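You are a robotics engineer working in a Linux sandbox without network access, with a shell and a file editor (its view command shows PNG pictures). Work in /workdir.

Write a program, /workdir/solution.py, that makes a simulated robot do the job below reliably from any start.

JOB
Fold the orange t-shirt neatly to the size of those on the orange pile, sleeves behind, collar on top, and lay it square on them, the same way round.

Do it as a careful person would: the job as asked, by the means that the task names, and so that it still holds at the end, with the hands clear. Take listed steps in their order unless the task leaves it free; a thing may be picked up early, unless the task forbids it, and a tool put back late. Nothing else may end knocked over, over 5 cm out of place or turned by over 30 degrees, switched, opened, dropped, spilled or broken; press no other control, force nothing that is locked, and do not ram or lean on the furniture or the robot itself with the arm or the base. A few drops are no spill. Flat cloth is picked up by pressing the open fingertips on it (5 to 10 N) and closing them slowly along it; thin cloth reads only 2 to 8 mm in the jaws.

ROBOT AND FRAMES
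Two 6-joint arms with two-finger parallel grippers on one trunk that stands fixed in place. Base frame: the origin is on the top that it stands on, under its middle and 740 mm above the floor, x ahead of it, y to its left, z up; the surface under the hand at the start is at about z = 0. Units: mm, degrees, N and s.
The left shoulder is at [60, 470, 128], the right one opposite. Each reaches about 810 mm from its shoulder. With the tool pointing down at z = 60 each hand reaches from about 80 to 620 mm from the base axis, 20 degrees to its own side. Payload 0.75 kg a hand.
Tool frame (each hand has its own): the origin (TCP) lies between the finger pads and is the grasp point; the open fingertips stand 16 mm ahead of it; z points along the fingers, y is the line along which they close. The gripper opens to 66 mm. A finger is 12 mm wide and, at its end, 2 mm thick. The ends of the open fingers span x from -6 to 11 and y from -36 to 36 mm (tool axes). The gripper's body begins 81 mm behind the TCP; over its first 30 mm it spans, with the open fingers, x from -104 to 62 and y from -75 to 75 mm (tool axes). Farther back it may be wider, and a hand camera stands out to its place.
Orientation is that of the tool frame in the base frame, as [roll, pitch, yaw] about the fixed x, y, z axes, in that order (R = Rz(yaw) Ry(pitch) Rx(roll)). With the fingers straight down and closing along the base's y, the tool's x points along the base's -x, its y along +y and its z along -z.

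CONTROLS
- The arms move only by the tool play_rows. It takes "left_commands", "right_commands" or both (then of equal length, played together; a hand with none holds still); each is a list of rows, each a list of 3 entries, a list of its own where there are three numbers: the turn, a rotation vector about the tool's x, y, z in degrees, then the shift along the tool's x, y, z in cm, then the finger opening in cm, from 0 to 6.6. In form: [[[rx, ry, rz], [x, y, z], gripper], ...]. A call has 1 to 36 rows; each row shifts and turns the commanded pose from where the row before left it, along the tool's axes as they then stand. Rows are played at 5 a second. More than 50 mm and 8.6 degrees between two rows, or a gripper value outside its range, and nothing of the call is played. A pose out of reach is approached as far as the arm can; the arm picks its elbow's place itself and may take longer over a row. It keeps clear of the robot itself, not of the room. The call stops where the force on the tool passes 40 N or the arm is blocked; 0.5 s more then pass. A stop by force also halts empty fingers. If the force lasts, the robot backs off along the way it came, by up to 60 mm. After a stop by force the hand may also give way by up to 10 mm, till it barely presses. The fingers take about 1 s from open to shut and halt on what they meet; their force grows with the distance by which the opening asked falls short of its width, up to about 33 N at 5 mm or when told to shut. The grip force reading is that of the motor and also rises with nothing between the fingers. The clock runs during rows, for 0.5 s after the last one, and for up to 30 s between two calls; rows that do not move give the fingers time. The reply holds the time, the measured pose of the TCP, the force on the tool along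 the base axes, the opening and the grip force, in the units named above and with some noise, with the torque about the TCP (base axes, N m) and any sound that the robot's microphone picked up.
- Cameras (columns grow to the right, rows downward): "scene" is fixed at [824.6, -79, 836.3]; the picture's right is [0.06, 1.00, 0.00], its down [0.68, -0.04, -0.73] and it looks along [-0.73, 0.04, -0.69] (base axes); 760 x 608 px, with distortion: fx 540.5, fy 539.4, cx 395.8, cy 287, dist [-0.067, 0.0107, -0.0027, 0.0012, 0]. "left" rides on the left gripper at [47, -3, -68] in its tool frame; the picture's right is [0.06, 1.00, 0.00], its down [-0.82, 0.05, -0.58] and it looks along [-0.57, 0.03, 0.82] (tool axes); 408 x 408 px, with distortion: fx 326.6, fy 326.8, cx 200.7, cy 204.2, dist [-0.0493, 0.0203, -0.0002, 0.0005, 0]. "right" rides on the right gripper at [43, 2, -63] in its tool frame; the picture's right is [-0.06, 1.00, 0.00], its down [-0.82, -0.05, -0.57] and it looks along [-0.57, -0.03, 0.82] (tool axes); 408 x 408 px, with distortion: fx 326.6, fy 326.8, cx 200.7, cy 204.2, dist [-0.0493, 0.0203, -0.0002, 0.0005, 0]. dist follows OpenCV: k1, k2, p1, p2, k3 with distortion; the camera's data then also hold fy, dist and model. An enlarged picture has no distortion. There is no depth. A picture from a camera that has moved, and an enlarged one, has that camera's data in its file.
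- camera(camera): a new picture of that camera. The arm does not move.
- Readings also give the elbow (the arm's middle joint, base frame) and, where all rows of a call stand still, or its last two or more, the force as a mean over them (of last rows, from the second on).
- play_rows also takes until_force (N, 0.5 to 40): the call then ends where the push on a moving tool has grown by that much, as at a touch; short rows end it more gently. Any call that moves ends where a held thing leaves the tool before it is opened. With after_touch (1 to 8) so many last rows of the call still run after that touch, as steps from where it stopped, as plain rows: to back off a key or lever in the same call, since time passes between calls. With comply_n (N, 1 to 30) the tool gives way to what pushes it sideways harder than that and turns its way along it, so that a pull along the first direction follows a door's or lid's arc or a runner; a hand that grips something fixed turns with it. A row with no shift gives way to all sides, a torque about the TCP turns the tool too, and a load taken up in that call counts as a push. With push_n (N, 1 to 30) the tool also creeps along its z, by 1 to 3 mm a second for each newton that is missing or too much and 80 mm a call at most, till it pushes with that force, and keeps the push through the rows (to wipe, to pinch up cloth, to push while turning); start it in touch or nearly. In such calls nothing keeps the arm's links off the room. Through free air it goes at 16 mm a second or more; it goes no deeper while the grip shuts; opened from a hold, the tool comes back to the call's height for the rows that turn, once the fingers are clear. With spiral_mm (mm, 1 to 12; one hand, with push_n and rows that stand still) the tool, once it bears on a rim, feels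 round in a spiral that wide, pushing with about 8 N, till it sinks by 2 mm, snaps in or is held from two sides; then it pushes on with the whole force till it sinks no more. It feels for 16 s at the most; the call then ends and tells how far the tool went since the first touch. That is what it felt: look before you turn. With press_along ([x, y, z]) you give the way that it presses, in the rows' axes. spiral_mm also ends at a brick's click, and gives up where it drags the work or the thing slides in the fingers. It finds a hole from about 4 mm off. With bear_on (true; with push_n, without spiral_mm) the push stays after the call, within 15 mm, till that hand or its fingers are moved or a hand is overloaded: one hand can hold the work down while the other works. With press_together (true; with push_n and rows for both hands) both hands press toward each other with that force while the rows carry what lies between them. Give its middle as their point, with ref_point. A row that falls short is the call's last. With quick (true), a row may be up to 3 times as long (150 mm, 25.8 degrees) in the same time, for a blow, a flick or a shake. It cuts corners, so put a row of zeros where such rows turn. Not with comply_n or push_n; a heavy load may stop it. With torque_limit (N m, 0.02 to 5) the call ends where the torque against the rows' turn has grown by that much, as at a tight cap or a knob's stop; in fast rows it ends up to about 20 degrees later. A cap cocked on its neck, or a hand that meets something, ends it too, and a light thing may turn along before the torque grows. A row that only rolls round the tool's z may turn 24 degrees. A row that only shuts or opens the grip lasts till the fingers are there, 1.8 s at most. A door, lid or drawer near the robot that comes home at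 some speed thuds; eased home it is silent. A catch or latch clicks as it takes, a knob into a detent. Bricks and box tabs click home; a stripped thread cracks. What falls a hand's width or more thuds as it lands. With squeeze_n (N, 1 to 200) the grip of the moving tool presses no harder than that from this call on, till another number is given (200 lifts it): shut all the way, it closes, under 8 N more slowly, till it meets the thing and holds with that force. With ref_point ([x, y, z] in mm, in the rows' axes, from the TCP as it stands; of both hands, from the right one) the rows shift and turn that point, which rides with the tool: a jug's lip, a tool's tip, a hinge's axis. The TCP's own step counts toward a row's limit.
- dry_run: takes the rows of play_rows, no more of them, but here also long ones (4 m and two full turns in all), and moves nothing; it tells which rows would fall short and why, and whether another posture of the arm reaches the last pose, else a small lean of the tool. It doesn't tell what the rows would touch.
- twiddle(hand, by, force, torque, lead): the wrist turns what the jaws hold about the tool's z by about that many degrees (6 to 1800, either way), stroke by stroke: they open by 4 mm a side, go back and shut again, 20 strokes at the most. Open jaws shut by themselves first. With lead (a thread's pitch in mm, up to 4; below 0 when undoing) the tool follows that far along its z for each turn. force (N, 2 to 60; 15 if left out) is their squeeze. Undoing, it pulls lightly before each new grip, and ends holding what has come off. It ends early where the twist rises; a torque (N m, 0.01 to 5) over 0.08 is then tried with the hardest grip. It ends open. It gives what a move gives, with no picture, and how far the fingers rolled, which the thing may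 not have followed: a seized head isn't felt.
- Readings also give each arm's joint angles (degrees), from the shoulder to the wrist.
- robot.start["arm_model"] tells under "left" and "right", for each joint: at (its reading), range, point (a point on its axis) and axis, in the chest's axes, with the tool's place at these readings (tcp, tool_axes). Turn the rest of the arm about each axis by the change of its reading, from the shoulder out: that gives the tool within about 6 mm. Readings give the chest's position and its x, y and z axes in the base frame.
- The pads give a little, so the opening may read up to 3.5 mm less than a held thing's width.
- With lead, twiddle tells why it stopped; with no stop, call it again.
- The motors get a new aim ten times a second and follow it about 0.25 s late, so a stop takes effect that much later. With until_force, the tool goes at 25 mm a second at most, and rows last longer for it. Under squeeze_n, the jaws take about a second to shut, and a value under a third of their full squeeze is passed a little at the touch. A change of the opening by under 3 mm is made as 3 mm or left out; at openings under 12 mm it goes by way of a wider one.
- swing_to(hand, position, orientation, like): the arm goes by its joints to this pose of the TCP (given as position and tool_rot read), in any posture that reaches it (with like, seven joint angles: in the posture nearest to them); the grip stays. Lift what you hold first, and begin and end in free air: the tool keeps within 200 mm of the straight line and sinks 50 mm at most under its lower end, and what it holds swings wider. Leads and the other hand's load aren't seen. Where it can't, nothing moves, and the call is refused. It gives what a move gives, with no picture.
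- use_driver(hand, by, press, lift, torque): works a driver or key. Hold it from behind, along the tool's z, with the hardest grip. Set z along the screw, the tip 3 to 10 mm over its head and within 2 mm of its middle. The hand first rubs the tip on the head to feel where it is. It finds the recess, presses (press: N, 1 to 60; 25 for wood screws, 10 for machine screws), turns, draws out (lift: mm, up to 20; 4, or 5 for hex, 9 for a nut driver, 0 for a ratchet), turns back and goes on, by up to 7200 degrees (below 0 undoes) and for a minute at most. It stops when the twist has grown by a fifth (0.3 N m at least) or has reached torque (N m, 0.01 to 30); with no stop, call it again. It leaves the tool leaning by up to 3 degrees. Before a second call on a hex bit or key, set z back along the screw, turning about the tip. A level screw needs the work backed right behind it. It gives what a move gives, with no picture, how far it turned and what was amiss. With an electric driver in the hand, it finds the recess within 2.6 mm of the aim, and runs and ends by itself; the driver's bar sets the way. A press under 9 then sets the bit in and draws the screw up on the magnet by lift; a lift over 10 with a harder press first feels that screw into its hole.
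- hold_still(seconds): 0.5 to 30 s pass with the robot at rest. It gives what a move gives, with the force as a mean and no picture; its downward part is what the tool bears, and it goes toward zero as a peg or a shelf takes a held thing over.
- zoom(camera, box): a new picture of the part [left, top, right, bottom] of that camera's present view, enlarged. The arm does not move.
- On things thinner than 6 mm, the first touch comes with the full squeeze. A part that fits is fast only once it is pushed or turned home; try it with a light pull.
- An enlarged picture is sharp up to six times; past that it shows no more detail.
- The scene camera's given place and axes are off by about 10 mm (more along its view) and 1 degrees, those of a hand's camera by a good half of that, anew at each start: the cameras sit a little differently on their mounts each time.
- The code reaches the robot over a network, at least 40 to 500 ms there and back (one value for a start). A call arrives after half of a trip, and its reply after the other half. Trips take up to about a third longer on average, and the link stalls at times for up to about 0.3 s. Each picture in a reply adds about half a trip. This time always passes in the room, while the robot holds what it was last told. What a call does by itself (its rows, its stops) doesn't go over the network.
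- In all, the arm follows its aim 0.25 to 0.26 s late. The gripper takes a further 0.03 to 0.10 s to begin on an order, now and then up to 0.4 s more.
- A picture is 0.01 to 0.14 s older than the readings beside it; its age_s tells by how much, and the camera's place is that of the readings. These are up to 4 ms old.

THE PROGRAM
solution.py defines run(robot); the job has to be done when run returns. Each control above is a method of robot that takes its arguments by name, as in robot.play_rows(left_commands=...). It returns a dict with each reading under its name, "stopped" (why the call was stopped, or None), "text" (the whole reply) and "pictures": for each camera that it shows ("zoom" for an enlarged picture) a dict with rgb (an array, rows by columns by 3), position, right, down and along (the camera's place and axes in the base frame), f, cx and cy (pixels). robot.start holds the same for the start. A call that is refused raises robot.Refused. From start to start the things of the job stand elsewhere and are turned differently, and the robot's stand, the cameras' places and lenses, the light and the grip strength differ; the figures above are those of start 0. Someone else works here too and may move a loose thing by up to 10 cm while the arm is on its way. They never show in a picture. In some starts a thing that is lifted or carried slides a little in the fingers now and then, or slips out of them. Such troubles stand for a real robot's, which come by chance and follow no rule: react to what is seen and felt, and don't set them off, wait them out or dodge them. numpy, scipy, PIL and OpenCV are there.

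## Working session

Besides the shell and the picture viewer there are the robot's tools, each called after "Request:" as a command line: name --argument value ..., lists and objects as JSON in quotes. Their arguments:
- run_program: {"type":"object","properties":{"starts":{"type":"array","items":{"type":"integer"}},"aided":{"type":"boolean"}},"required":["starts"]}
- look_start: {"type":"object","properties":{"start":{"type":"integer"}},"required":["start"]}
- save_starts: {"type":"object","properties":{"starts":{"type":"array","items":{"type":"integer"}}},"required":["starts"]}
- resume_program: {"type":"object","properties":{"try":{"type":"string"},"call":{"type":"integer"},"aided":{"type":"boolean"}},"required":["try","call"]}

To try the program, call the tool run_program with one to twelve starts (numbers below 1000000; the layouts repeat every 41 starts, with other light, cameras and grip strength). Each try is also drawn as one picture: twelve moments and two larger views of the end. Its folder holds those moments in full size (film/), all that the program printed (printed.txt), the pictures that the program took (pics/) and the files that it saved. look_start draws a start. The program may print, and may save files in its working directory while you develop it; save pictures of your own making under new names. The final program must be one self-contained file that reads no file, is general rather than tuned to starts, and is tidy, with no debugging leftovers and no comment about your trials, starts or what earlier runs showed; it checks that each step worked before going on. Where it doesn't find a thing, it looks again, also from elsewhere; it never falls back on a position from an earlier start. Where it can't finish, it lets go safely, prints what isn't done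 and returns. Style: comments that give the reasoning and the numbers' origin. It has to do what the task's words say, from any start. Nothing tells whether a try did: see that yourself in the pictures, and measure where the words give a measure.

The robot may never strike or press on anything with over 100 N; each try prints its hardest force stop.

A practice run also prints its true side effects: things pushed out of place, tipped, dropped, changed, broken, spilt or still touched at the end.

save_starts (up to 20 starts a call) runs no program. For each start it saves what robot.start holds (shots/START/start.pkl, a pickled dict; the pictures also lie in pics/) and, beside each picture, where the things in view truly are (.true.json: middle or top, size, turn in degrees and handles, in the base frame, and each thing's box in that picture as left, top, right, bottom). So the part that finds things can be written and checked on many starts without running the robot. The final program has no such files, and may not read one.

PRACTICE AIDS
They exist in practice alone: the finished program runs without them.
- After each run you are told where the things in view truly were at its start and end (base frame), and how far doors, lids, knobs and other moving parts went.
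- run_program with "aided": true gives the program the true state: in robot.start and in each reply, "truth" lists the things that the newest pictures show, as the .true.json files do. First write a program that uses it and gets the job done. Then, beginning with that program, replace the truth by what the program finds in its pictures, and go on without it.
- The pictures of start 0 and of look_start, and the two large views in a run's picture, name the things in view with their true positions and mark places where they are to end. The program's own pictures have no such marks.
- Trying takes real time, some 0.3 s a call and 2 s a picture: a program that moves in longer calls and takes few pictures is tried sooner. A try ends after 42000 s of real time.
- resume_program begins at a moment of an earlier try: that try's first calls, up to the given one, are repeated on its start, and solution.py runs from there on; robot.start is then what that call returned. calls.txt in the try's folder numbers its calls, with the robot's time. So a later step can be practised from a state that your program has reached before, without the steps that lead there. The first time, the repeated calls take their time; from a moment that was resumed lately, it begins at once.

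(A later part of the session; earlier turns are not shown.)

```bash
cd /workdir/dev; ls ../runs | tail -30; grep -l "hardest press" ../runs/048*/log.txt; grep -n "hardest press" ../runs/048*/log.txt | head -30
```

```text
045_start85
045_start96
046_start223
046_start228
046_start231
046_start232
046_start233
046_start234
046_start236
046_start239
046_start240
046_start241
046_start243
046_start40
047_start239
047_start240
047_start243
047_start53
048_start145
048_start228
048_start231
048_start232
048_start239
048_start240
048_start243
048_start53
048_start66
048_start80
048_start82
048_start88
../runs/048_start228/log.txt
../runs/048_start228/log.txt:82:   last line ['hardest press of base, trunk or arm so far: 33 N']
../runs/048_start228/log.txt:84:   last line ['hardest press of base, trunk or arm so far: 33 N']
../runs/048_start228/log.txt:103:   last line ['hardest press of base, trunk or arm so far: 33 N']
../runs/048_start228/log.txt:105:   last line ['hardest press of base, trunk or arm so far: 33 N']
../runs/048_start228/log.txt:107:   last line ['hardest press of base, trunk or arm so far: 33 N']
../runs/048_start228/log.txt:109:   last line ['hardest press of base, trunk or arm so far: 33 N']
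../runs/048_start228/log.txt:111:   last line ['hardest press of base, trunk or arm so far: 33 N']
../runs/048_start228/log.txt:130:   last line ['hardest press of base, trunk or arm so far: 33 N']
../runs/048_start228/log.txt:132:   last line ['hardest press of base, trunk or arm so far: 33 N']
../runs/048_start228/log.txt:134:   last line ['hardest press of base, trunk or arm so far: 33 N']
../runs/048_start228/log.txt:136:   last line ['hardest press of base, trunk or arm so far: 33 N']
../runs/048_start228/log.txt:138:   last line ['hardest press of base, trunk or arm so far: 33 N']
../runs/048_start228/log.txt:157:   last line ['hardest press of base, trunk or arm so far: 33 N']
../runs/048_start228/log.txt:159:   last line ['hardest press of base, trunk or arm so far: 33 N']
```

```bash
cd /workdir/dev; sed -n 1,110p ../runs/048_start228/log.txt | cut -c1-260; ls ../runs/048_start228
```

```text
  play t=2.2 rows 3 sim 2.2 real 1 l tip [302.2 421.2 269.9] err [ 2.1  1.1 -0.1] F [ 4.9 -0.3  2.9] w 66.0/0
  play t=3.1 rows 2 sim 0.9 real 1 r tip [ 302.6 -418.8  271.1] err [2.5 1.2 1.1] F [4.6 1.9 3.2] w 66.0/0
  play t=6.3 rows 12 sim 3.2 real 2 l tip [204.7 133.1 498.4] err [-1.5 -0.5 -5.7] F [-2.1  4.3 -9. ] w 66.0/0
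  play t=7.1 rows 1 sim 0.8 real 0 l tip [204.3 133.  499.2] err [-1.9 -0.6 -4.9] F [-1.4  4.7 -9.1] w 66.0/0
  play t=11.1 rows 15 sim 4.0 real 2 r tip [ 371.  -325.5  507.1] err [-2.2 -1.9 -1.5] F [-3.   0.1 -4.9] w 66.0/0
  play t=11.8 rows 1 sim 0.7 real 1 r tip [ 371.6 -325.3  507.9] err [-1.7 -1.7 -0.8] F [-0.4  0.4 -0.2] w 66.0/0
  play t=14.2 rows 8 sim 2.4 real 1 l tip [468.7 281.5 475.6] err [-0.4 -0.1 -1.1] F [-8.   0.7 -9.6] w 66.0/0
  play t=15.2 rows 1 sim 1.0 real 0 l tip [469.1 280.9 477. ] err [-0.  -0.7  0.2] F [-8.9  0.5 -9.7] w 66.0/0
  play t=17.1 rows 6 sim 1.9 real 1 l tip [218.3 188.7 474.1] err [ 1.3  0.1 -0.5] F [ 3.2 -0.9  4.8] w 66.0/0
  play t=17.9 rows 1 sim 0.8 real 1 l tip [218.1 188.5 473.3] err [ 1.1 -0.1 -1.3] F [ 4.8 -1.2  3.9] w 66.0/0
  play t=19.9 rows 6 sim 2.0 real 1 r tip [ 289.8 -410.3  338.2] err [ 2.9 -1.3  0.8] F [ 4.7 -0.4  3.3] w 66.0/0
  play t=20.6 rows 1 sim 0.7 real 0 r tip [ 288.1 -411.2  337.4] err [ 1.3 -2.1 -0. ] F [ 4.4 -1.2  4.4] w 66.0/0
  play t=22.8 rows 7 sim 2.2 real 1 l tip [379.1 435.2 472. ] err [-3.9 -2.   0.8] F [-4.4 -0.8 -7.9] w 66.0/0
  play t=23.5 rows 1 sim 0.7 real 1 l tip [379.1 435.5 472. ] err [-3.9 -1.7  0.8] F [-3.8 -1.6 -5.7] w 66.0/0
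  play t=25.2 rows 4 sim 1.7 real 1 r tip [ 387.5 -290.6  368.6] err [-3.  -2.9 -1.3] F [-6.3 -0.9 -4.6] w 66.0/0
  play t=25.9 rows 1 sim 0.7 real 0 r tip [ 387.8 -289.8  369.5] err [-2.7 -2.2 -0.5] F [-4.9 -0.7 -2.7] w 66.0/0
  play t=28.9 rows 11 sim 3.0 real 1 r tip [ 301.  -420.   271.6] err [ 1.1 -0.1  1.6] F [4.4 1.  3.3] w 66.0/0
  play t=30.2 rows 4 sim 1.3 real 1 l tip [287.5 404.5 363.9] err [1.9 3.  2.1] F [3.8 1.7 4.1] w 66.0/0
  play t=31.0 rows 1 sim 0.8 real 0 l tip [286.6 404.2 362.8] err [1.1 2.7 1. ] F [3.4 1.5 4.4] w 66.0/0
  play t=32.7 rows 5 sim 1.7 real 1 l tip [272.7 247.3 291.9] err [1.3 2.3 0.9] F [ 4.4 -0.3  3.4] w 66.0/0
  play t=33.4 rows 1 sim 0.7 real 0 l tip [272.8 247.4 290.8] err [ 1.3  2.4 -0.2] F [4.4 0.6 2.6] w 66.0/0
  play t=35.5 rows 7 sim 2.1 real 1 l tip [221.3  83.  203.9] err [-1.   4.3 -5.6] F [-1.3  5.1 -3.3] w 66.0/0
  play t=36.2 rows 1 sim 0.7 real 1 l tip [222.4  82.9 204. ] err [ 0.1  4.1 -5.5] F [-1.4  5.4 -2.1] w 66.0/0
  play t=38.3 rows 7 sim 2.1 real 1 l tip [ 422.  -110.2  285.5] err [ -2.    0.2 -11.6] F [-9.   9.8 -4.3] w 66.0/0
  play t=39.1 rows 1 sim 0.8 real 0 l tip [ 422.  -110.7  286.7] err [ -1.9  -0.3 -10.5] F [-8.   9.5 -4. ] w 66.0/0
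  play t=41.2 rows 7 sim 2.1 real 1 l tip [403.8 157.5 332.7] err [  4.6  -3.2 -11.7] F [-1.9 -0.6 -4.1] w 66.0/0
  play t=42.0 rows 1 sim 0.8 real 1 l tip [402.8 158.4 335.1] err [ 3.6 -2.4 -9.3] F [-4.2  0.5 -3.3] w 66.0/0
  play t=49.8 rows 36 sim 7.8 real 4 l tip [126.7 184.2 364.3] err [-3.3 -3.2 -5. ] F [-2.  -5.4  2.2] w 66.0/0
  play t=50.9 rows 2 sim 1.1 real 1 l tip [116.1 187.  382.5] err [-3.3 -2.1 -4.1] F [-2.5 -4.6  3.3] w 66.0/0
  play t=51.6 rows 1 sim 0.7 real 0 l tip [116.2 187.  382.8] err [-3.2 -2.1 -3.8] F [-1.7 -4.8  1.9] w 66.0/0
  play t=59.5 rows 36 sim 7.9 real 4 l tip [405.  286.2 289.5] err [-3.1  2.4 -3. ] F [-4.3  3.5 -4.7] w 66.0/0
  play t=63.4 rows 17 sim 3.9 real 2 l tip [ 255.8 -138.7  336. ] err [ -1.4   0.3 -13.1] F [-0.8 10.9 -4.4] w 66.0/0
  play t=64.2 rows 1 sim 0.8 real 0 l tip [ 256.  -139.   336.9] err [ -1.2   0.  -12.2] F [-2.3 10.9 -4.6] w 66.0/0
  play t=67.8 rows 14 sim 3.6 real 2 l tip [401.2 358.5 405.1] err [ 1.8 -7.5 -2.5] F [ 4.  -5.2  4. ] w 66.0/0
  play t=68.5 rows 1 sim 0.7 real 1 l tip [401.  359.2 405.5] err [ 1.6 -6.8 -2.1] F [ 6.  -5.2  6.3] w 66.0/0
  play t=70.5 rows 6 sim 2.0 real 1 l tip [319.3 395.7 339.3] err [-0.4 -1.7  1.4] F [ 2.7 -3.   3.7] w 66.0/0
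  play t=71.2 rows 1 sim 0.7 real 0 l tip [319.3 395.7 338.9] err [-0.4 -1.6  1. ] F [ 2.2 -2.2  4. ] w 66.0/0
  play t=76.0 rows 20 sim 4.8 real 2 l tip [297.6 418.9 268.2] err [-2.4 -1.2 -1.8] F [-4.1  1.  -4.8] w 66.0/0
  play t=77.4 rows 4 sim 1.4 real 1 r tip [ 197.7 -424.8  280. ] err [ 1.9 -1.   0.7] F [2.8 1.3 2.4] w 66.0/0
  play t=78.1 rows 1 sim 0.7 real 0 r tip [ 196.5 -424.3  280. ] err [ 0.8 -0.6  0.6] F [3.1 0.9 4.1] w 66.0/0
  play t=81.4 rows 13 sim 3.3 real 2 r tip [157.4  46.2 349.5] err [-1.3 -1.4 -5.7] F [-6.  -9.1 -6. ] w 66.0/0
  play t=82.1 rows 1 sim 0.7 real 1 r tip [157.7  46.9 350.8] err [-1.1 -0.8 -4.4] F [-6.1 -9.7 -5.8] w 66.0/0
  play t=84.6 rows 9 sim 2.5 real 1 r tip [299.3  24.  304.9] err [-0.1  3.4 -9.9] F [5.6 6.  2.4] w 66.0/0
  play t=85.3 rows 1 sim 0.7 real 0 r tip [299.4  23.8 305.3] err [-0.   3.2 -9.6] F [5.1 4.8 1.5] w 66.0/0
  play t=88.2 rows 11 sim 2.9 real 1 r tip [ 429.9 -393.1  250. ] err [-2.2 -0.1 -1.2] F [-8.   1.  -2.8] w 66.0/0
  play t=89.0 rows 1 sim 0.8 real 1 r tip [ 429.5 -393.4  250. ] err [-2.6 -0.4 -1.2] F [-6.7  1.2 -2.2] w 66.0/0
  play t=91.8 rows 11 sim 2.8 real 2 r tip [ 311.1 -416.7  359.1] err [-2.2 -0.9  1.1] F [ 2.8 -1.5  4. ] w 66.0/0
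  play t=92.6 rows 1 sim 0.8 real 0 r tip [ 311.  -417.7  358.9] err [-2.4 -1.9  0.9] F [ 2.6 -0.7  2.1] w 66.0/0
  play t=100.6 rows 36 sim 8.0 real 4 r tip [ 414.9 -183.3  255.8] err [-3.6 -4.5 -4.2] F [-3.1 -4.7 -2.9] w 66.0/0
  play t=104.2 rows 15 sim 3.6 real 2 r tip [174.4  99.5 316. ] err [-1.7 -2.7 -8. ] F [-0.8 -6.9 -2.5] w 66.0/0
  play t=104.9 rows 1 sim 0.7 real 0 r tip [174.4  99.8 316.5] err [-1.7 -2.4 -7.5] F [ 0.5 -6.5 -2.5] w 66.0/0
  play t=108.2 rows 13 sim 3.3 real 2 r tip [ 322.2 -304.1  407.5] err [-1.8  3.1 -3.4] F [-0.5  0.8 -5.1] w 66.0/0
  play t=109.0 rows 1 sim 0.8 real 1 r tip [ 322.  -304.7  406.8] err [-2.   2.5 -4. ] F [-0.2 -0.1 -4.4] w 66.0/0
  play t=111.4 rows 9 sim 2.4 real 1 r tip [422.7  69.6 281.7] err [ 0.7 -3.9 -6.6] F [ -6.7 -11.1  -5.1] w 66.0/0
  play t=112.2 rows 1 sim 0.8 real 0 r tip [422.8  71.3 283.1] err [ 0.8 -2.3 -5.3] F [-1.2 -2.2 -0.2] w 66.0/0
  play t=115.4 rows 13 sim 3.2 real 2 r tip [ 475.8 -432.5  209.7] err [ 0.5  0.7 -1.7] F [6.6 0.9 2. ] w 66.0/0
  play t=116.2 rows 1 sim 0.8 real 1 r tip [ 474.9 -432.2  208.8] err [-0.4  0.9 -2.6] F [7.3 1.3 1.8] w 66.0/0
  play t=120.7 rows 19 sim 4.5 real 2 r tip [ 300.8 -421.1  269.9] err [ 0.8 -1.1 -0.1] F [3.8 0.2 1.9] w 66.0/0
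calibrated 5057 0.6433335191816384 {'left': array([ 0.6, -0.5,  0.4, -3.6, -1.8,  0.5,  0.1, -0.2, -0.1, -1.3,  0.2, -6.5]), 'right': array([-1.7, -0.1, -0.1,  4.1,  1.5, -0.6,  0.1, -0.1, -0.1, -4.8, -2.7,  1.4]), 'scene': array([ 0. ,  0. , -0. , -0. ,  0. ,
pile [255.5 202.9 151.4] 179 x 227 edge 540.0 [array([247., 206., 153.]), array([254., 208., 150.])]
  play t=128.6 rows 1 sim 7.9 real 4 l tip [298.  420.7 268.9] err [-2.   0.8 -1. ] F [-2.9  1.7 -3.8] w 66.0/0
  play t=129.4 rows 1 sim 0.8 real 1 r tip [ 299.5 -420.6  269.9] err [-0.6 -0.9 -0.2] F [5.5 0.3 3.4] w 66.0/0
  play t=132.9 rows 14 sim 3.5 real 2 r tip [ 380.6 -304.1  415.8] err [-3.4 -0.8 -1.1] F [-7.8  0.8 -7.2] w 66.0/0
  play t=133.7 rows 1 sim 0.8 real 0 r tip [ 380.9 -304.1  415.9] err [-3.1 -0.8 -1. ] F [-6.9  0.5 -6.3] w 66.0/0
LOOK 1  1 t 133.7 22:17 [([357.0, -285.0, 28.0], 73.0, 0.2)]
  play t=137.2 rows 14 sim 3.5 real 2 r tip [ 299.7 -419.8  270.4] err [-0.4 -0.1  0.3] F [4.1 1.1 3.8] w 66.0/0
  play t=143.1 rows 26 sim 5.9 real 3 l tip [260.  186.  484.2] err [-3.5 -1.1 -4.7] F [ 0.3  4.5 -8.2] w 66.0/0
  play t=143.8 rows 1 sim 0.7 real 0 l tip [259.9 185.9 484.6] err [-3.7 -1.2 -4.3] F [-0.8  5.4 -7.4] w 66.0/0
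  play t=145.8 rows 6 sim 2.0 real 1 r tip [ 446.2 -282.1  210.7] err [-3.3 -4.  -1.1] F [-8.7 -2.7 -3.9] w 66.0/0
  play t=146.6 rows 1 sim 0.8 real 1 r tip [ 446.5 -281.5  211.2] err [-2.9 -3.4 -0.7] F [-8.3 -3.  -3.9] w 66.0/0
LOOK 2 pile 2 t 146.6 22:17 [([357.0, -285.0, 28.0], 73.0, 0.2)]
  seen [251.5 203.2 152.3] 179 x 219 expected [255.5 202.9 151.4]
pile [251.5 203.2 152.3] 179 x 219 edge 540.0 []
  push to [318.8 167.9 152.3] total 8.3 lean 16.0
PUSH ['left'] 30.9 s
  play t=155.2 rows 6 sim 8.6 real 4 r tip [ 299.9 -418.8  271.1] err [-0.1  1.   1. ] F [3.4 2.1 4. ] w 66.0/0
  play t=160.5 rows 24 sim 5.3 real 3 l tip [130.  270.9 121.5] err [ 3.7  1.5 -3.2] F [ 2.5 -7.8  0.8] w 66.0/0
  play t=162.3 rows 6 sim 1.8 real 1 l tip [130.2 269.6  23.3] err [4.  0.4 1.6] F [ 0.6 -0.8  2.9] w 66.0/0
  play t=163.5 rows 3 sim 1.2 real 1 l tip [128.  268.9   1.5] err [5.9 0.5 2.1] F [-0.2  3.8 12.7] w 65.3/0
  felt {'left': np.float64(1.5205354988983615)}
  play t=165.6 rows 3 sim 2.1 real 2 l tip [156.4 261.7   3.9] err [ 2.   7.1 -2.8] F [-3.5  4.6 -0.5] w 66.0/0
   last line ['hardest press of base, trunk or arm so far: 33 N']
  play t=169.2 rows 10 sim 3.6 real 6 l tip [219.8 222.1   3.8] err [-0.7  6.7 -3.1] F [-3.6  5.2 -0.5] w 66.0/0
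   last line ['hardest press of base, trunk or arm so far: 33 N']
  play t=169.9 rows 1 sim 0.7 real 1 l tip [219.9 222.    3.8] err [-0.6  6.6 -3.1] F [-4.6  4.4  0.5] w 66.0/0
  play t=171.5 rows 5 sim 1.6 real 1 l tip [201.8 233.4  76.7] err [ 2.4  6.7 -7.1] F [ 0.5  0.  -4. ] w 66.0/0
  play t=173.5 rows 7 sim 2.0 real 1 l tip [298.  419.7 263.9] err [-1.7 -0.4 -5.9] F [-1.   0.  -3.7] w 66.0/0
  play t=179.3 rows 26 sim 5.8 real 3 l tip [261.  185.6 484.1] err [-2.5 -1.4 -4.8] F [ 0.5  4.2 -8. ] w 66.0/0
  play t=180.1 rows 1 sim 0.8 real 0 l tip [261.1 185.6 484.6] err [-2.4 -1.4 -4.4] F [ 0.3  4.3 -7.4] w 66.0/0
  play t=182.0 rows 6 sim 1.9 real 1 r tip [ 446.4 -282.1  212.3] err [-3.1 -3.9  0.5] F [-7.9 -3.8 -4.6] w 66.0/0
  play t=182.8 rows 1 sim 0.8 real 0 r tip [ 447.2 -281.   212.7] err [-2.2 -2.8  0.8] F [-9.  -3.5 -3.5] w 66.0/0
LOOK 3 pile 2 t 182.8 22:18 [([357.0, -285.0, 28.0], 73.0, 0.2)]
  seen [324.6 160.7 152.9] 179 x 220 expected [318.8 167.9 152.3]
pile [324.6 160.7 152.9] 179 x 219 edge 540.0 []
  push to [357.  362.7 188.9] total 7.2 lean 16.0
PUSH ['left'] 0.1 s
  play t=184.9 rows 6 sim 2.1 real 1 r tip [ 298.3 -418.6  270.6] err [-1.7  1.4  0.6] F [4.3 1.7 3.5] w 66.0/0
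  play t=187.9 rows 12 sim 3.0 real 2 l tip [299.9  40.2 119.5] err [ 0.8  2.4 -5.3] F [-4.9 10.8 -3.6] w 66.0/0
  play t=189.7 rows 6 sim 1.8 real 1 l tip [300.3  38.6  21.8] err [ 1.3  1.  -0.1] F [ 0.6 -2.7  2.6] w 66.0/0
  play t=190.8 rows 3 sim 1.1 real 1 l tip [300.6  37.4   1.4] err [3.  1.1 3.3] F [ 0.5 -2.6 12. ] w 66.0/0
  felt {'left': np.float64(1.4402525879137382)}
  play t=193.0 rows 3 sim 2.2 real 1 l tip [304.1  57.2   1.6] err [-9.4 -8.7 -3.3] F [  0.7 -11.4   4.3] w 66.0/0
   last line ['hardest press of base, trunk or arm so far: 33 N']
  play t=196.6 rows 6 sim 3.6 real 5 l tip [350.  118.1   1.9] err [-8.5 -9.4 -4.1] F [  2.  -10.4   2.4] w 65.8/0
   last line ['hardest press of base, trunk or arm so far: 33 N']
  play t=200.2 rows 6 sim 3.6 real 5 l tip [385.8 185.8   2.1] err [-4.5 -8.4 -4.7] F [ 3.4 -9.3  1.6] w 66.0/0
   last line ['hardest press of base, trunk or arm so far: 33 N']
  play t=202.6 rows 4 sim 2.4 real 4 l tip [401.  235.    2.5] err [-1.2 -5.4 -5.1] F [ 4.  -7.   0.1] w 66.0/0
   last line ['hardest press of base, trunk or arm so far: 33 N']
  play t=205.1 rows 4 sim 2.5 real 4 l tip [406.8 281.2   2.8] err [-0.2 -4.6 -5.5] F [ 6.3 -5.8 -0.6] w 66.0/0
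calls.txt
film
film.png
log.txt
look01.pkl
look02.pkl
look03.pkl
look04.pkl
look05.pkl
look06.pkl
look07.pkl
pics
printed.txt
solution.py
```

```bash
cd /workdir/dev; cat u.py; wc -l *.py | tail -80
```

```text
# ---------------------------------------------------------------------------
# Sliding the pile
# ---------------------------------------------------------------------------
# The pile may lie where the shirt has to be spread, or where only one arm reaches. So it is slid
# aside, or within reach of both, and back to its place in the end. Pushed by two open fingertips
# it moves like a car: straight on or in a bend, but hardly sideways.

PUSH_Z = 1.5         # much higher, and the fingertips would slip in between the shirts
STIFF_RISE = 2.0     # near its foot the arm is so stiff that a fingertip jams if it grazes the table
JAMMED = 24.0        # N; the pile and the joints' friction make up to 15
PUSH_RUN = 32.0      # they come down this far behind the pile
PUSH_LEANS = (16.0, 24.0, 32.0)  # the least lean keeps the tips down best; more keeps the hand off the top shirt
EDGE_DROP = 8.0      # the pile's rounded edge, over which the hand then stands, is this much lower than its top
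SPIN_RADIUS = 105.0  # how far from its middle the pile bears on the table, on average
HOPELESS = 36.0      # in pushes, the cost of a pose that leads nowhere
# A lattice of poses: x, y and heading.
LATTICE_FROM, LATTICE_STEP, LATTICE_SHAPE = np.array([-120.0, -700.0, 0.0]), np.array([20.0, 20.0, 10.0]), (42, 71, 36)
LATTICE = LATTICE_FROM + LATTICE_STEP * np.moveaxis(np.indices(LATTICE_SHAPE), 0, -1)


def lattice_cells(poses):
    cells = np.rint((poses - LATTICE_FROM) / LATTICE_STEP).astype(np.int32)
    return np.ravel_multi_index(tuple(np.moveaxis(cells, -1, 0)), LATTICE_SHAPE, mode=('clip', 'clip', 'wrap'))


def lattice_value(values, poses):
    cells = np.moveaxis((poses - LATTICE_FROM) / LATTICE_STEP, -1, 0)
    return ndimage.map_coordinates(values.reshape(LATTICE_SHAPE), cells, order=1, mode='grid-wrap')


def composed(poses, local):
    """Poses (..., n, 3) given in the axes of other poses (..., 3), in the table's axes."""
    return np.concatenate([placed(local[..., :2], poses[..., :2], directions_of(poses[..., 2])),
                           poses[..., None, 2:] + local[..., 2:]], -1)


@cache
def push_reach(hand, top):
    """Whether the hand can push a pile of this height, at each pose of the lattice."""
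    good = np.zeros(LATTICE_SHAPE, bool)
    for flip, lean in product((1, -1), PUSH_LEANS):
        ahead, _, high = tool_axes(90 * (1 - flip), flip * lean) @ (HAND_BALLS[BODY, :3] - FINGERTIP).T
        if (np.hypot(np.minimum(ahead, 0), np.maximum(high - top, 0)) > HAND_BALLS[BODY, 3] + TOUCH_GAP).all():
            axes = tool_axes(LATTICE[0, 0, :, 2] + 90 * (1 - flip), flip * lean)
            good |= reaches(hand, lifted(LATTICE[..., :2], PUSH_Z), axes, 36)
    return good.ravel()


class Pushes:
    """A set of pushes on the pile's four sides, in its own axes."""

    def __init__(self, pile, lengths, swings, slants, count):
        """swings: how far it turns. slants: its course off the side's normal; at more than
        about 10 degrees the fingertips would slip along the cloth."""
        face, length, swing, slant = (part.reshape(-1, 1)
                                      for part in np.meshgrid([0, 90, 180, 270], lengths, swings, slants))
        depth, breadth = np.where(face % 180 == 0, [[[pile.length]], [[pile.width]]], [[[pile.width]], [[pile.length]]]) / 2
        # To turn the pile, the force has to pass its middle on the outside of the bend.
        aside = -SPIN_RADIUS**2 * np.radians(swing) / length - depth * np.tan(np.radians(slant))
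        most = breadth - FULLY_OPEN / 2 - 18
        parts = np.r_[0, np.linspace(0, 1, count)]
        chords = length * parts * np.sinc(swing * parts / 360)
        ways = np.dstack([chords[..., None] * directions_of(face + slant + swing * parts / 2), swing * parts])
        contacts = np.dstack(np.broadcast_arrays(-depth - PUSH_RUN * (np.arange(count + 1) == 0),
                                                 np.clip(aside, -most, most), 0))
        fingers = composed(ways + face[..., None] * (0, 0, 1), contacts[:, :, None])[:, :, 0]
        good = (np.abs(aside) < most + 15)[:, 0]
        self.ways, self.fingers = ways[good, 2:], fingers[good]
        self.costs = (1 + length / 600 + (slant / 10)**2 + 0.3 * (aside / 70)**2)[good, 0]
        # A long push misses by about a step of the lattice.
        self.doubts = np.minimum(length / 300 + np.abs(swing) / 120, 1)[good, 0]


class Haul:
    """How many pushes it takes from every pose of the pile to a goal, misses included."""

    def __init__(self, room, pile, shirt, goal_costs):
        """shirt: a box to keep clear of, or None. goal_costs rates poses; inf where they are no goal."""
        self.shirt, self.goal_costs, self.visited = shirt, goal_costs, []
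        to_shirt = signed_distance(polygon_mask(shirt.corners())) if shirt else np.full(TO_ROBOT.shape, 999.0)
        # On a short table the pile may stand out over the far edge a little.
        to_far = room.far_edge - GRID[..., 0]
        clearance = np.minimum.reduce([TO_ROBOT, room.to_ends + 15, to_far + np.clip(590 - room.far_edge, 0, 85)])
        gaps = np.ravel([map_value(clearance, placed(pile.rim(), part[..., :2], directions_of(part[..., 2]))).min(-1)
                         for part in LATTICE])
        if shirt:
            gaps = np.minimum(gaps, pile.gaps(LATTICE, shirt).ravel() - 8)
        on_table = (room.far_edge - LATTICE[..., 0] > 55).ravel()
        self.risks = np.where((gaps > -16) & on_table, (np.maximum(25 - gaps, 0) / 22)**2, np.inf)
        free = map_value(np.minimum.reduce([TO_ROBOT - 25, room.to_ends + 15, to_far - 15, to_shirt - 25]),
                         LATTICE[..., :2]) > 0
        self.pushable = [free.ravel() & push_reach(hand, pile.top - EDGE_DROP) for hand in HANDS]

        pushes = Pushes(pile, [20, 40, 70, 110, 160, 220], [0, 10, -10, 20, -20, 40, -40, 60, -60], [0], 5)
        states = np.nonzero(np.isfinite(self.risks))[0]
        poses = LATTICE.reshape(-1, 3)
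        moves = []
        for chunk in np.array_split(states, 1 + len(states) // 200):
            costs, ends = self._outcomes(poses[chunk], pushes)
            moves.append((chunk, np.float32(costs), np.int32(lattice_cells(ends))))
        goals = goal_costs(poses[states])
        self.further, values = np.full((2, len(self.risks)), HOPELESS, np.float32)
        for _ in range(24):
            values[states] = np.minimum(goals, self.further[states])
            self.blurred = ndimage.gaussian_filter(values.reshape(LATTICE_SHAPE), (0.8, 0.8, 0.5), mode='wrap').ravel()
            at_risk = self.blurred - values
            for chunk, costs, ends in moves:
                self.further[chunk] = (costs + values[ends] + pushes.doubts * at_risk[ends]).min(1, initial=HOPELESS)

    def _outcomes(self, poses, pushes):
        """For each of the poses and each push: its cost, and the pose after it."""
        ways = composed(poses[:, None], pushes.ways)
        fingers = lattice_cells(composed(poses[:, None], pushes.fingers))
        possible = np.any([pushable[fingers].all(-1) for pushable in self.pushable], 0)
        return np.where(possible, pushes.costs + self.risks[lattice_cells(ways)].max(-1), np.inf), ways[:, :, -1]

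    def remaining(self, poses):
        return lattice_value(self.blurred, poses)

    def next_push(self, pile):
        """The Carry of the best push from here, with the pose that it should lead to; or None."""
        pushes = Pushes(pile, np.arange(16.0, 235, 12), np.arange(-60.0, 61, 4), [0, 5, -5], 11)
        (costs,), (ends,) = self._outcomes(pile.pose[None], pushes)
        # The lattice may promise more than the arms can do; they must not go to and fro for that.
        self.visited.append(pile.pose)
        again = sum((distance(ends[:, :2], pose[:2]) < 35) & (np.abs(wrap(ends[:, 2] - pose[2])) < 10)
                    for pose in self.visited)
        values = np.minimum(self.goal_costs(ends), lattice_value(self.further, ends) + 1.5 * again)
        totals = costs + values + pushes.doubts * np.maximum(self.remaining(ends) - values, 0)

        def build(n):
            poses = composed(pile.pose, pushes.fingers[n])
            # The fingers are to touch the pile, the rest of the hand is not.
            boxes = [(pile.raised(-EDGE_DROP), 2, BODY)] + [(self.shirt,)] * bool(self.shirt)
            for lean in PUSH_LEANS:
                way = np.c_[lifted(poses[:, :2], 0.0), poses[:, 2], np.full(len(poses), lean)]
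                if carry := easiest(Carry({hand: way}, FULLY_OPEN, 20.0, (0,), level=True, give=9.0,
                                          hover_z=125.0, boxes=boxes)
                                    for hand in HANDS):
                    carry.leads_to = ends[n]
                    log('  push to', ends[n], 'total %.1f' % totals[n], 'lean', lean)  #D
                    return carry
            return None

        traits = pushes.fingers[:, (0, -1)].reshape(-1, 6) / 25
        return first_possible(np.where(totals < HOPELESS - 6, 8 * totals, np.inf), build, traits, tries=60)


def push(arms, carry):
    (hand, path), = carry.paths.items()
    hover(arms, carry)
    felt = feel_table(arms, carry.postures(1))
    count = np.clip(distance(*carry.ways[hand][[2, -1], :2]) // 45, 1, 5)
    stretches = [[1, 2], *np.array_split(np.arange(3, len(path)), int(count))]
    skimming = [{hand: shifted(hand, q, [0, 0, STIFF_RISE * (1 - press_z(hand, q) / PRESS_Z)])} for q in path]
    glide(arms, [[skimming[number] for number in stretch] for stretch in stretches],
          {hand: felt[hand] + PUSH_Z}, carry.pace, most=(32, 9), until_force=JAMMED)
    let_go(arms, [hand], FULLY_OPEN, {hand: np.r_[-24 * toward(carry.ways[hand][-1, 3]), 12]})
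    41 e27.py
    12 e28.py
     7 e29.py
    35 e30.py
    15 e31.py
    24 e32.py
    95 e8.py
    61 e8lib.py
    59 e9.py
     4 ed.py
    10 endt.py
    15 endv.py
   186 f.py
    21 fake.py
    13 fin.py
    23 fits.py
   207 g.py
   361 k.py
    17 lay.py
     8 layouts.py
    96 lib0.py
    24 lint.py
    28 looks.py
   550 m.py
   150 p.py
     8 peeks.py
    21 pushes.py
    25 r.py
    13 r046.py
    10 raw.py
   122 s.py
    11 sc.py
     5 sn.py
    11 sn2.py
    28 t10.py
     3 t11.py
    22 t12.py
    23 t13.py
    15 t14.py
    16 t15.py
    40 t16.py
    18 t17.py
    21 t18.py
    18 t19.py
    16 t20.py
    12 t21.py
    10 t22.py
    17 t23.py
    12 t24.py
    10 t25.py
    22 t26.py
     8 t27.py
    15 t28.py
    43 t29.py
    23 t30.py
    26 t31.py
    23 t32.py
    14 t33.py
    20 t34.py
    20 t35.py
    11 t36.py
    29 t37.py
    16 t38.py
    26 t39.py
    18 t40.py
    22 t41.py
    14 t42.py
    18 t43.py
    13 t7.py
    22 t8.py
     4 t9.py
    19 tr.py
    18 tr2.py
   160 u.py
   199 v.py
    35 vis0.py
   102 w.py
   112 y.py
    17 z.py
  4747 total
```

```bash
cd /workdir/dev; cat k.py
```

```text
"""Folds the loose orange t-shirt and lays it on the pile of folded ones.

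1. Many views of the cloth tell the errors of the joint readings and of the cameras' places.
2. The pile is slid aside if it lies where the shirt has to be spread.
3. The shirt is pinched off the table, hung up and laid down again: by whatever stands out, by its
   ends, by its cuffs, by its hem, until it lies flat with its front down.
4. Both sides are folded onto its back, and the collar's half over the hem.
5. With the pile within reach of both hands, they lift the folded shirt onto it and pat it flat.
6. The pile is slid back to its place.

Every grip is followed by a look, and a shirt that has not come out neat is spread and folded anew.
Lengths are in mm and angles in degrees, in the base frame unless told otherwise.
"""
import re
from contextlib import suppress
from functools import cache, partial
from itertools import product

import cv2
import numpy as np
from scipy import ndimage
from scipy.optimize import least_squares
from scipy.spatial.transform import Rotation
import pickle, sys, time  #D
_log = open('log.txt', 'a')  #D
np.set_printoptions(precision=1, suppress=True, linewidth=200)  #D
def log(*a): print(*a, file=_log, flush=True)  #D
def dump(name, x): pickle.dump(x, open(name + '.pkl', 'wb'))  #D

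# ---------------------------------------------------------------------------
# The arms
# ---------------------------------------------------------------------------

HANDS = ('left', 'right')
SIDE = {'left': 1, 'right': -1}
SHOULDER = {hand: np.array([60.0, 470.0 * SIDE[hand], 128.0]) for hand in HANDS}
# Link lengths, the upper arm's kink and the joint ranges, as in arm_model.
UPPER_ARM, FOREARM, HAND, KINK = 305.9, 300.0, 199.7, 11.2
# The ranges are cut by the 5 degrees that a reading may be off. The elbow stays bent and
# the wrist on one side of straight, so that the arm never passes a singular posture.
JOINT_MIN = np.array([-170.0, -99.0, 24.0, -160.0, 14.0, -169.0])
JOINT_MAX = np.array([170.0, 67.0, 172.0, 160.0, 121.0, 169.0])
FINGERTIP = np.array([2.5, 0.0, 16.0])  # middle of the fingers' ends, tool frame
FULLY_OPEN = 66.0
# Balls (x, y, z, radius; tool frame) round the finger rail, the motor, the camera,
# the wrist, the fingers and their tips.
HAND_BALLS = np.array([[0, 55, -100, 28], [0, -55, -100, 28], [-72, 0, -100, 36], [42, 0, -82, 28],
                       [0, 0, -120, 42], [0, 0, -195, 45], [0, 0, -40, 30], [0, 0, 4, 24]], float)
BODY = slice(len(HAND_BALLS) - 2)  # all but the fingers
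ARM_BALL = 36.0
BALL_RADII = np.r_[HAND_BALLS[:, 3], np.full(5, ARM_BALL)]
ARM_GAP = 20.0            # the robot refuses to bring the two arms' balls nearer than about 15 mm
POLE_RADIUS = 28.0        # the trunk, a pole on the base axis
POLE_FOOT_RADIUS = 50.0
POLE_HEAD = (540.0, 95.0)  # above this height its head stands out this far
ARM_FOOT_RADIUS = 120.0
TABLE_HALF_WIDTH = 540.0  # the table reaches at least as far as the arms' feet
WALL_GAP = 80.0           # a wall may stand this little beyond its end
# From and to which y the arms may move; it grows on the pile's side.
FREE_Y = np.array([-1, 1]) * (TABLE_HALF_WIDTH + WALL_GAP)
ROW_MM, ROW_DEGREES = 48.0, 8.3  # just under what play_rows allows for a row
MOST_ROWS = 36
STRETCHED = re.compile(r'row (\d+): the arm is stretched; short by ([\d.]+) mm and ([\d.]+) degrees')


def turn(axis, degrees):
    """Rotation matrices about the x (0), y (1) or z (2) axis."""
    angle = np.radians(np.asarray(degrees, float))
    i, j = (axis + 1) % 3, (axis + 2) % 3
    matrix = np.zeros(angle.shape + (3, 3))
    matrix[..., axis, axis] = 1
    matrix[..., i, i] = matrix[..., j, j] = np.cos(angle)
    matrix[..., j, i] = np.sin(angle)
    matrix[..., i, j] = -np.sin(angle)
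    return matrix


def unit(vector):
    return vector / np.linalg.norm(vector, axis=-1, keepdims=True)


def heading(vector):
    return np.degrees(np.arctan2(vector[1], vector[0]))


def toward(degrees):
    return np.array([np.cos(np.radians(degrees)), np.sin(np.radians(degrees))])


def left_of(vector):
    return np.array([-vector[1], vector[0]])


def wrap(degrees):
    return (degrees + 180) % 360 - 180


def directions_of(degrees):
    return np.moveaxis(toward(degrees), 0, -1)


def distance(a, b):
    return np.linalg.norm(np.asarray(a, float) - b, axis=-1)


def forward(hand, q):
    """Elbow, wrist, TCP and tool axes for joint angles q (..., 6)."""
    waist = turn(2, q[..., 0])
    elbow = SHOULDER[hand] + UPPER_ARM * (waist @ turn(1, q[..., 1] + KINK))[..., 2]
    forearm = waist @ turn(1, q[..., 1] + q[..., 2])
    wrist = elbow + FOREARM * forearm[..., 2]
    axes = forearm @ turn(2, q[..., 3]) @ turn(1, q[..., 4]) @ turn(2, q[..., 5])
    return elbow, wrist, wrist + HAND * axes[..., 2], axes


def inverse(hand, tcp, axes):
    """Joint angles for tool poses; out of reach they show a straight elbow."""
    wrist = tcp - HAND * axes[..., 2] - SHOULDER[hand]
    span = np.clip(np.linalg.norm(wrist, axis=-1), 20, UPPER_ARM + FOREARM - 1e-6)
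    waist = np.degrees(np.arctan2(wrist[..., 1], wrist[..., 0]))
    upper = np.degrees(np.arctan2(np.hypot(wrist[..., 0], wrist[..., 1]), wrist[..., 2])
                       - np.arccos((UPPER_ARM**2 + span**2 - FOREARM**2) / (2 * UPPER_ARM * span)))
    bend = np.degrees(np.arccos((span**2 - UPPER_ARM**2 - FOREARM**2) / (2 * UPPER_ARM * FOREARM)))
    rest = np.swapaxes(turn(2, waist) @ turn(1, upper + bend), -1, -2) @ axes
    wrist_angles = np.degrees([np.arctan2(rest[..., 1, 2], rest[..., 0, 2]),
                               np.arccos(np.clip(rest[..., 2, 2], -1, 1)),
                               np.arctan2(rest[..., 2, 1], -rest[..., 2, 0])])
    return np.stack([waist, upper - KINK, bend + KINK, *wrist_angles], -1)


def fingertip(hand, q):
    _, _, tcp, axes = forward(hand, q)
    return tcp + axes @ FINGERTIP


def balls(hand, q):
    """Centres (..., ball, 3) of the balls that stand for the hand and the forearm."""
    elbow, wrist, tcp, axes = forward(hand, q)
    on_hand = tcp[..., None, :] + HAND_BALLS[:, :3] @ np.swapaxes(axes, -1, -2)
    on_arm = elbow[..., None, :] + np.linspace(0, 0.8, 5)[:, None] * (wrist - elbow)[..., None, :]
    return np.concatenate([on_hand, on_arm], -2)


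def allowed(hand, q, leeway=0.0):
    """Within the joint ranges and clear of the pole, the arm's foot, the table and the walls."""
    centres = balls(hand, q)
    x, y, z = np.moveaxis(centres, -1, 0)
    # By height, how far from the pole's axis and from its own the robot keeps an arm, as dry_run tells.
    pole = np.where(z + BALL_RADII > POLE_HEAD[0], POLE_HEAD[1] + 12, np.interp(z, [40, 100, 220], [72, 56, 42]))
    foot = np.interp(z, [200, 260], [125, 90])
    off_foot = np.hypot(x - SHOULDER[hand][0], y - SHOULDER[hand][1]) > foot + BALL_RADII - leeway
    return (((q >= JOINT_MIN) & (q <= JOINT_MAX)).all(-1)
            & (np.hypot(x, y) > pole + BALL_RADII - leeway / 2).all(-1)
            & ((y - BALL_RADII > FREE_Y[0] - leeway) & (y + BALL_RADII < FREE_Y[1] + leeway)).all(-1)
            & off_foot[..., :len(HAND_BALLS)].all(-1)
            & (z > BALL_RADII + 6)[..., BODY].all(-1))


def reaches(hand, tips, axes, bend):
    """For many poses of the fingertips at once: whether the arm gets there with its elbow bent this much."""
    q = inverse(hand, tips - axes @ FINGERTIP, axes)
    good = ((q >= JOINT_MIN) & (q <= JOINT_MAX)).all(-1) & (q[..., 2] > bend)
    good[good] = allowed(hand, q[good])
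    return good


def arm_gap(postures):
    """The least gap between the two arms, over one or many postures of each."""
    gaps = distance(balls('left', postures['left'])[..., :, None, :], balls('right', postures['right'])[..., None, :, :])
    return (gaps - BALL_RADII[:, None] - BALL_RADII).min()


def tool_axes(yaw, lean=0.0, tilt=0.0):
    """Fingers down, closing across the heading yaw; lean swings them toward that heading
    (the fingertips stay level), tilt to its left."""
    return turn(2, yaw) @ turn(0, tilt) @ turn(1, -np.asarray(lean, float)) @ np.diag([-1.0, 1.0, -1.0])


def posture(hand, tip, yaw, level=False, lean=0.0, tilt=0.0, before=None):
    """Joint angles that put the fingertips at tip, as near to the given lean and tilt as the
    arm allows, or None. With level, the tilt is kept exactly. No joint swings far from the
    posture before, so that the hand goes round a straight wrist on one side."""
    def follows(q):
        return before is None or np.abs(q - before).max(-1) < 100

    axes = tool_axes(yaw, lean, tilt)
    q = inverse(hand, tip - axes @ FINGERTIP, axes)
    if q[2] > 42 and allowed(hand, q) and follows(q):
        return q
    leans, tilts = np.meshgrid(np.arange(-55.0, 56, 5) if level else np.arange(-80.0, 81, 5),
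                               [0.0] if level else np.arange(-70.0, 71, 7))
    leans, tilts = leans.ravel(), tilts.ravel()
    axes = tool_axes(yaw, leans, tilt + tilts)
    q = inverse(hand, tip - axes @ FINGERTIP, axes)
    # A nearly straight elbow follows poorly, so some lean is the smaller evil.
    cost = (leans - lean)**2 + 2 * tilts**2 + 2 * np.maximum(42 - q[:, 2], 0)**2
    within = np.nonzero(((q >= JOINT_MIN) & (q <= JOINT_MAX)).all(1) & follows(q))[0]
    good = within[allowed(hand, q[within])]
    return q[good[np.argmin(cost[good])]] if len(good) else None


def shifted(hand, q, shift):
    """The posture with the hand shifted, but not turned."""
    _, _, tcp, axes = forward(hand, q)
    return inverse(hand, tcp + shift, axes)


def swung(hand, q, shift):
    """The posture with the fingertips shifted and the wrist's joints as they are, so that the hand turns a little."""
    goal = fingertip(hand, q) + shift
    return np.r_[least_squares(lambda arm: fingertip(hand, np.r_[arm, q[3:]]) - goal, q[:3]).x, q[3:]]


def between(q_from, q_to, count=12):
    return q_from + np.linspace(0, 1, count + 1)[1:, None] * (q_to - q_from)


class Blocked(Exception):
    """A move was stopped or fell short."""


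class Arms:
    """Moves the arms by true joint angles: the readings plus the offsets from calibration."""

    def __init__(self, robot):
        self.robot = robot
        self.reply = robot.start
        self.offset = {hand: np.zeros(6) for hand in HANDS}
        self.commanded = {hand: self.read_pose(hand) for hand in HANDS}
        self.opening = {hand: min(FULLY_OPEN, robot.start[hand + '_width']) for hand in HANDS}
        self.holding = set()
        self.park = {hand: posture(hand, np.array([300.0, 420.0 * SIDE[hand], 270.0]), 0.0) for hand in HANDS}

    def read_pose(self, hand):
        return (np.array(self.reply[hand + '_position'], float),
                Rotation.from_euler('xyz', self.reply[hand + '_tool_rot'], degrees=True).as_matrix())

    def read_joints(self, hand):
        # The pose is read more finely than the joint angles are.
        return inverse(hand, *self.read_pose(hand))

    def joints(self, hand):
        return self.read_joints(hand) + self.offset[hand]

    def aim(self, hand):
        return inverse(hand, *self.commanded[hand]) + self.offset[hand]

    def tip(self, hand):
        return fingertip(hand, self.joints(hand))

    def width(self, hand):
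        return self.reply[hand + '_width']

    def play(self, steps, **limits):
        """steps: a list of (aims, opening, pace). aims gives some hands joint angles, opening is in mm
        for these hands (None keeps it) and pace is the longest shift of a row. limits go to play_rows."""
        hands = [hand for hand in HANDS if any(hand in aims for aims, _, _ in steps)]
        now = {hand: self.aim(hand) for hand in hands}
        poses = {hand: [self.commanded[hand]] for hand in hands}
        openings = {hand: [] for hand in hands}
        for aims, opening, pace in steps:
            goal = {**now, **aims}
            count = 1
            while True:
                ahead = {hand: forward(hand, between(now[hand], goal[hand], count) - self.offset[hand])[2:]
                         for hand in hands}
                excess = max(self._excess(*ahead[hand], *poses[hand][-1], min(pace, ROW_MM)) for hand in hands)
                if excess <= 1:
                    break
                if count > 200:
                    raise Blocked('the arm is not where its joints say')
                count = int(np.ceil(count * excess))
            for hand in hands:
                if opening is not None and hand in aims:
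                    self.opening[hand] = opening
                poses[hand] += zip(*ahead[hand])
                openings[hand] += [self.opening[hand]] * count
            now = goal
        first = 0
        while first < len(openings[hands[0]]):
            first += self._play_some({hand: poses[hand][first:first + MOST_ROWS + 1] for hand in hands},
                                     {hand: openings[hand][first:] for hand in hands}, limits)

    def _play_some(self, poses, openings, limits):
        """One call that goes through these poses. Returns how many of its rows were played."""
        rows = {hand + '_commands': list(map(self._row, poses[hand], poses[hand][1:], openings[hand])) for hand in poses}
        t0, c0 = time.time(), self.reply['clock']  #D
        try:
            self.reply = self.robot.play_rows(**rows, **limits)
        except self.robot.Refused as refusal:
            raise Blocked(str(refusal)) from refusal
        notes = [str(note) for key, note in self.reply.items() if 'out of reach' in key]
        # A stretched arm that falls a little short has done no harm, so the move goes on from that row.
        slight = [int(found[1]) for found in map(STRETCHED.search, notes)
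                  if found and float(found[2]) < 15 and float(found[3]) < 3]
        trouble = self.reply['stopped'] or (len(slight) < len(notes) and 'out of reach')
        played = min(slight + [len(each) for each in rows.values()])
        for hand in poses:
            self.commanded[hand] = self.read_pose(hand) if trouble else poses[hand][played]
        log('  play t=%.1f rows %d sim %.1f real %.0f' % (self.reply['clock'], played, self.reply['clock'] - c0, time.time() - t0), *['%s tip %s err %s F %s w %.1f/%.0f' % (h[0], self.tip(h), self.read_pose(h)[0] - poses[h][played][0], np.array(self.reply[h + '_force']), self.width(h), self.reply[h + '_finger_force']) for h in poses])  #D
        if trouble or notes: log('TROUBLE', trouble, notes)  #D
        if limits: log('   last line', self.reply['text'].split('chest axes')[1].split(chr(10))[1:])  #D
        if trouble: log('TEXT', self.reply['text'], {h: [(inverse(h, *p) + self.offset[h]) for p in poses[h]] for h in poses}, self.offset)  #D
        if trouble:
            raise Blocked(trouble)
        return played

    @staticmethod
    def _excess(tcp, axes, tcp_before, axes_before, mm):
        """How many times as long as allowed the longest of the rows through these poses is."""
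        shifts = distance(tcp, np.vstack([tcp_before, tcp[:-1]]))
        turns = Rotation.from_matrix(np.swapaxes(np.vstack([axes_before[None], axes[:-1]]), 1, 2) @ axes).magnitude()
        return max(shifts.max() / mm, np.degrees(turns.max()) / ROW_DEGREES)

    @staticmethod
    def _row(before, after, opening):
        turned = Rotation.from_matrix(before[1].T @ after[1]).as_rotvec(degrees=True)
        shift = before[1].T @ (after[0] - before[0])
        return [turned.tolist(), (shift / 10).tolist(), float(opening) / 10]

    def keeps_apart(self, postures):
        """Whether these postures keep the arms clear of each other, or at least no nearer than now."""
        now = {hand: self.aim(hand) for hand in HANDS}
        return arm_gap({**now, **postures}) > min(ARM_GAP, arm_gap(now) - 2)

    def route(self, hand, goal, floor=130.0):
        """Postures that lead the empty hand to goal, high over the table, or None."""
        start = self.aim(hand)
        ends = fingertip(hand, np.array([start, goal]))
        raised = [np.r_[q[0], -12, 75, q[3:]] for q in (start, goal)]
        lifted_first = start - [0, 10, 0, 0, 0, 0]
        for stops in ([goal], [lifted_first, goal], [raised[1], goal], [*raised, goal], [self.park[hand], goal],
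                      [raised[0], self.park[hand], raised[1], goal]):
            path = np.vstack([between(a, b) for a, b in zip([start] + stops, stops)])[1:]
            tips = fingertip(hand, path)
            # From a low end the fingertips climb to the floor at 1 in 3 or steeper.
            lowest = np.minimum((ends[:, 2] + distance(tips[:, None, :2], ends[:, :2]) / 3).min(1) - 12, floor)
            if allowed(hand, path, leeway=12).all() and self.keeps_apart({hand: path}) and (tips[:, 2] > lowest).all():
                return stops
        return None

    def travel(self, hand, goal, opening=FULLY_OPEN):
        stops = self.route(hand, goal)
        if stops is None:
            return False
        if np.abs(goal - self.aim(hand)).max() > 0.5 or opening != self.opening[hand]:
            self.play([({hand: q}, opening, ROW_MM) for q in stops])
        return True

    def go_park(self, *hands):
        """Parks these hands, or both. Whichever has a free way goes first; where none has, each
        goes as far as the robot lets it."""
        waiting = list(hands or HANDS)
        for free_way in (True, True, False, True, True, False):
            for hand in list(waiting):
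                with suppress(Blocked):
                    if not free_way:
                        self.play([({hand: self.aim(hand) - [0, 10, 0, 0, 0, 0]}, FULLY_OPEN, ROW_MM),
                                   ({hand: self.park[hand]}, FULLY_OPEN, ROW_MM)])
                    if self.travel(hand, self.park[hand]):
                        waiting.remove(hand)
```

```bash
cd /workdir/dev; cat ../runs/048_start228/printed.txt; cut -c1-220 ../runs/048_start228/calls.txt | head -20; grep -c . ../runs/048_start228/calls.txt; grep -il "hardest" ../runs/04[5-8]*/*.txt
```

```text
1 2.2 s play_rows
2 3.1 s play_rows
3 3.2 s camera
4 6.3 s play_rows
5 7.1 s play_rows
6 7.2 s camera
7 11.1 s play_rows
8 11.8 s play_rows
9 11.9 s camera
10 14.2 s play_rows
11 15.2 s play_rows
12 15.2 s camera
13 17.1 s play_rows
14 17.9 s play_rows
15 17.9 s camera
16 19.9 s play_rows
17 20.6 s play_rows
18 20.7 s camera
19 22.8 s play_rows
20 23.5 s play_rows
168
../runs/047_start239/log.txt
../runs/047_start240/log.txt
../runs/048_start228/log.txt
```

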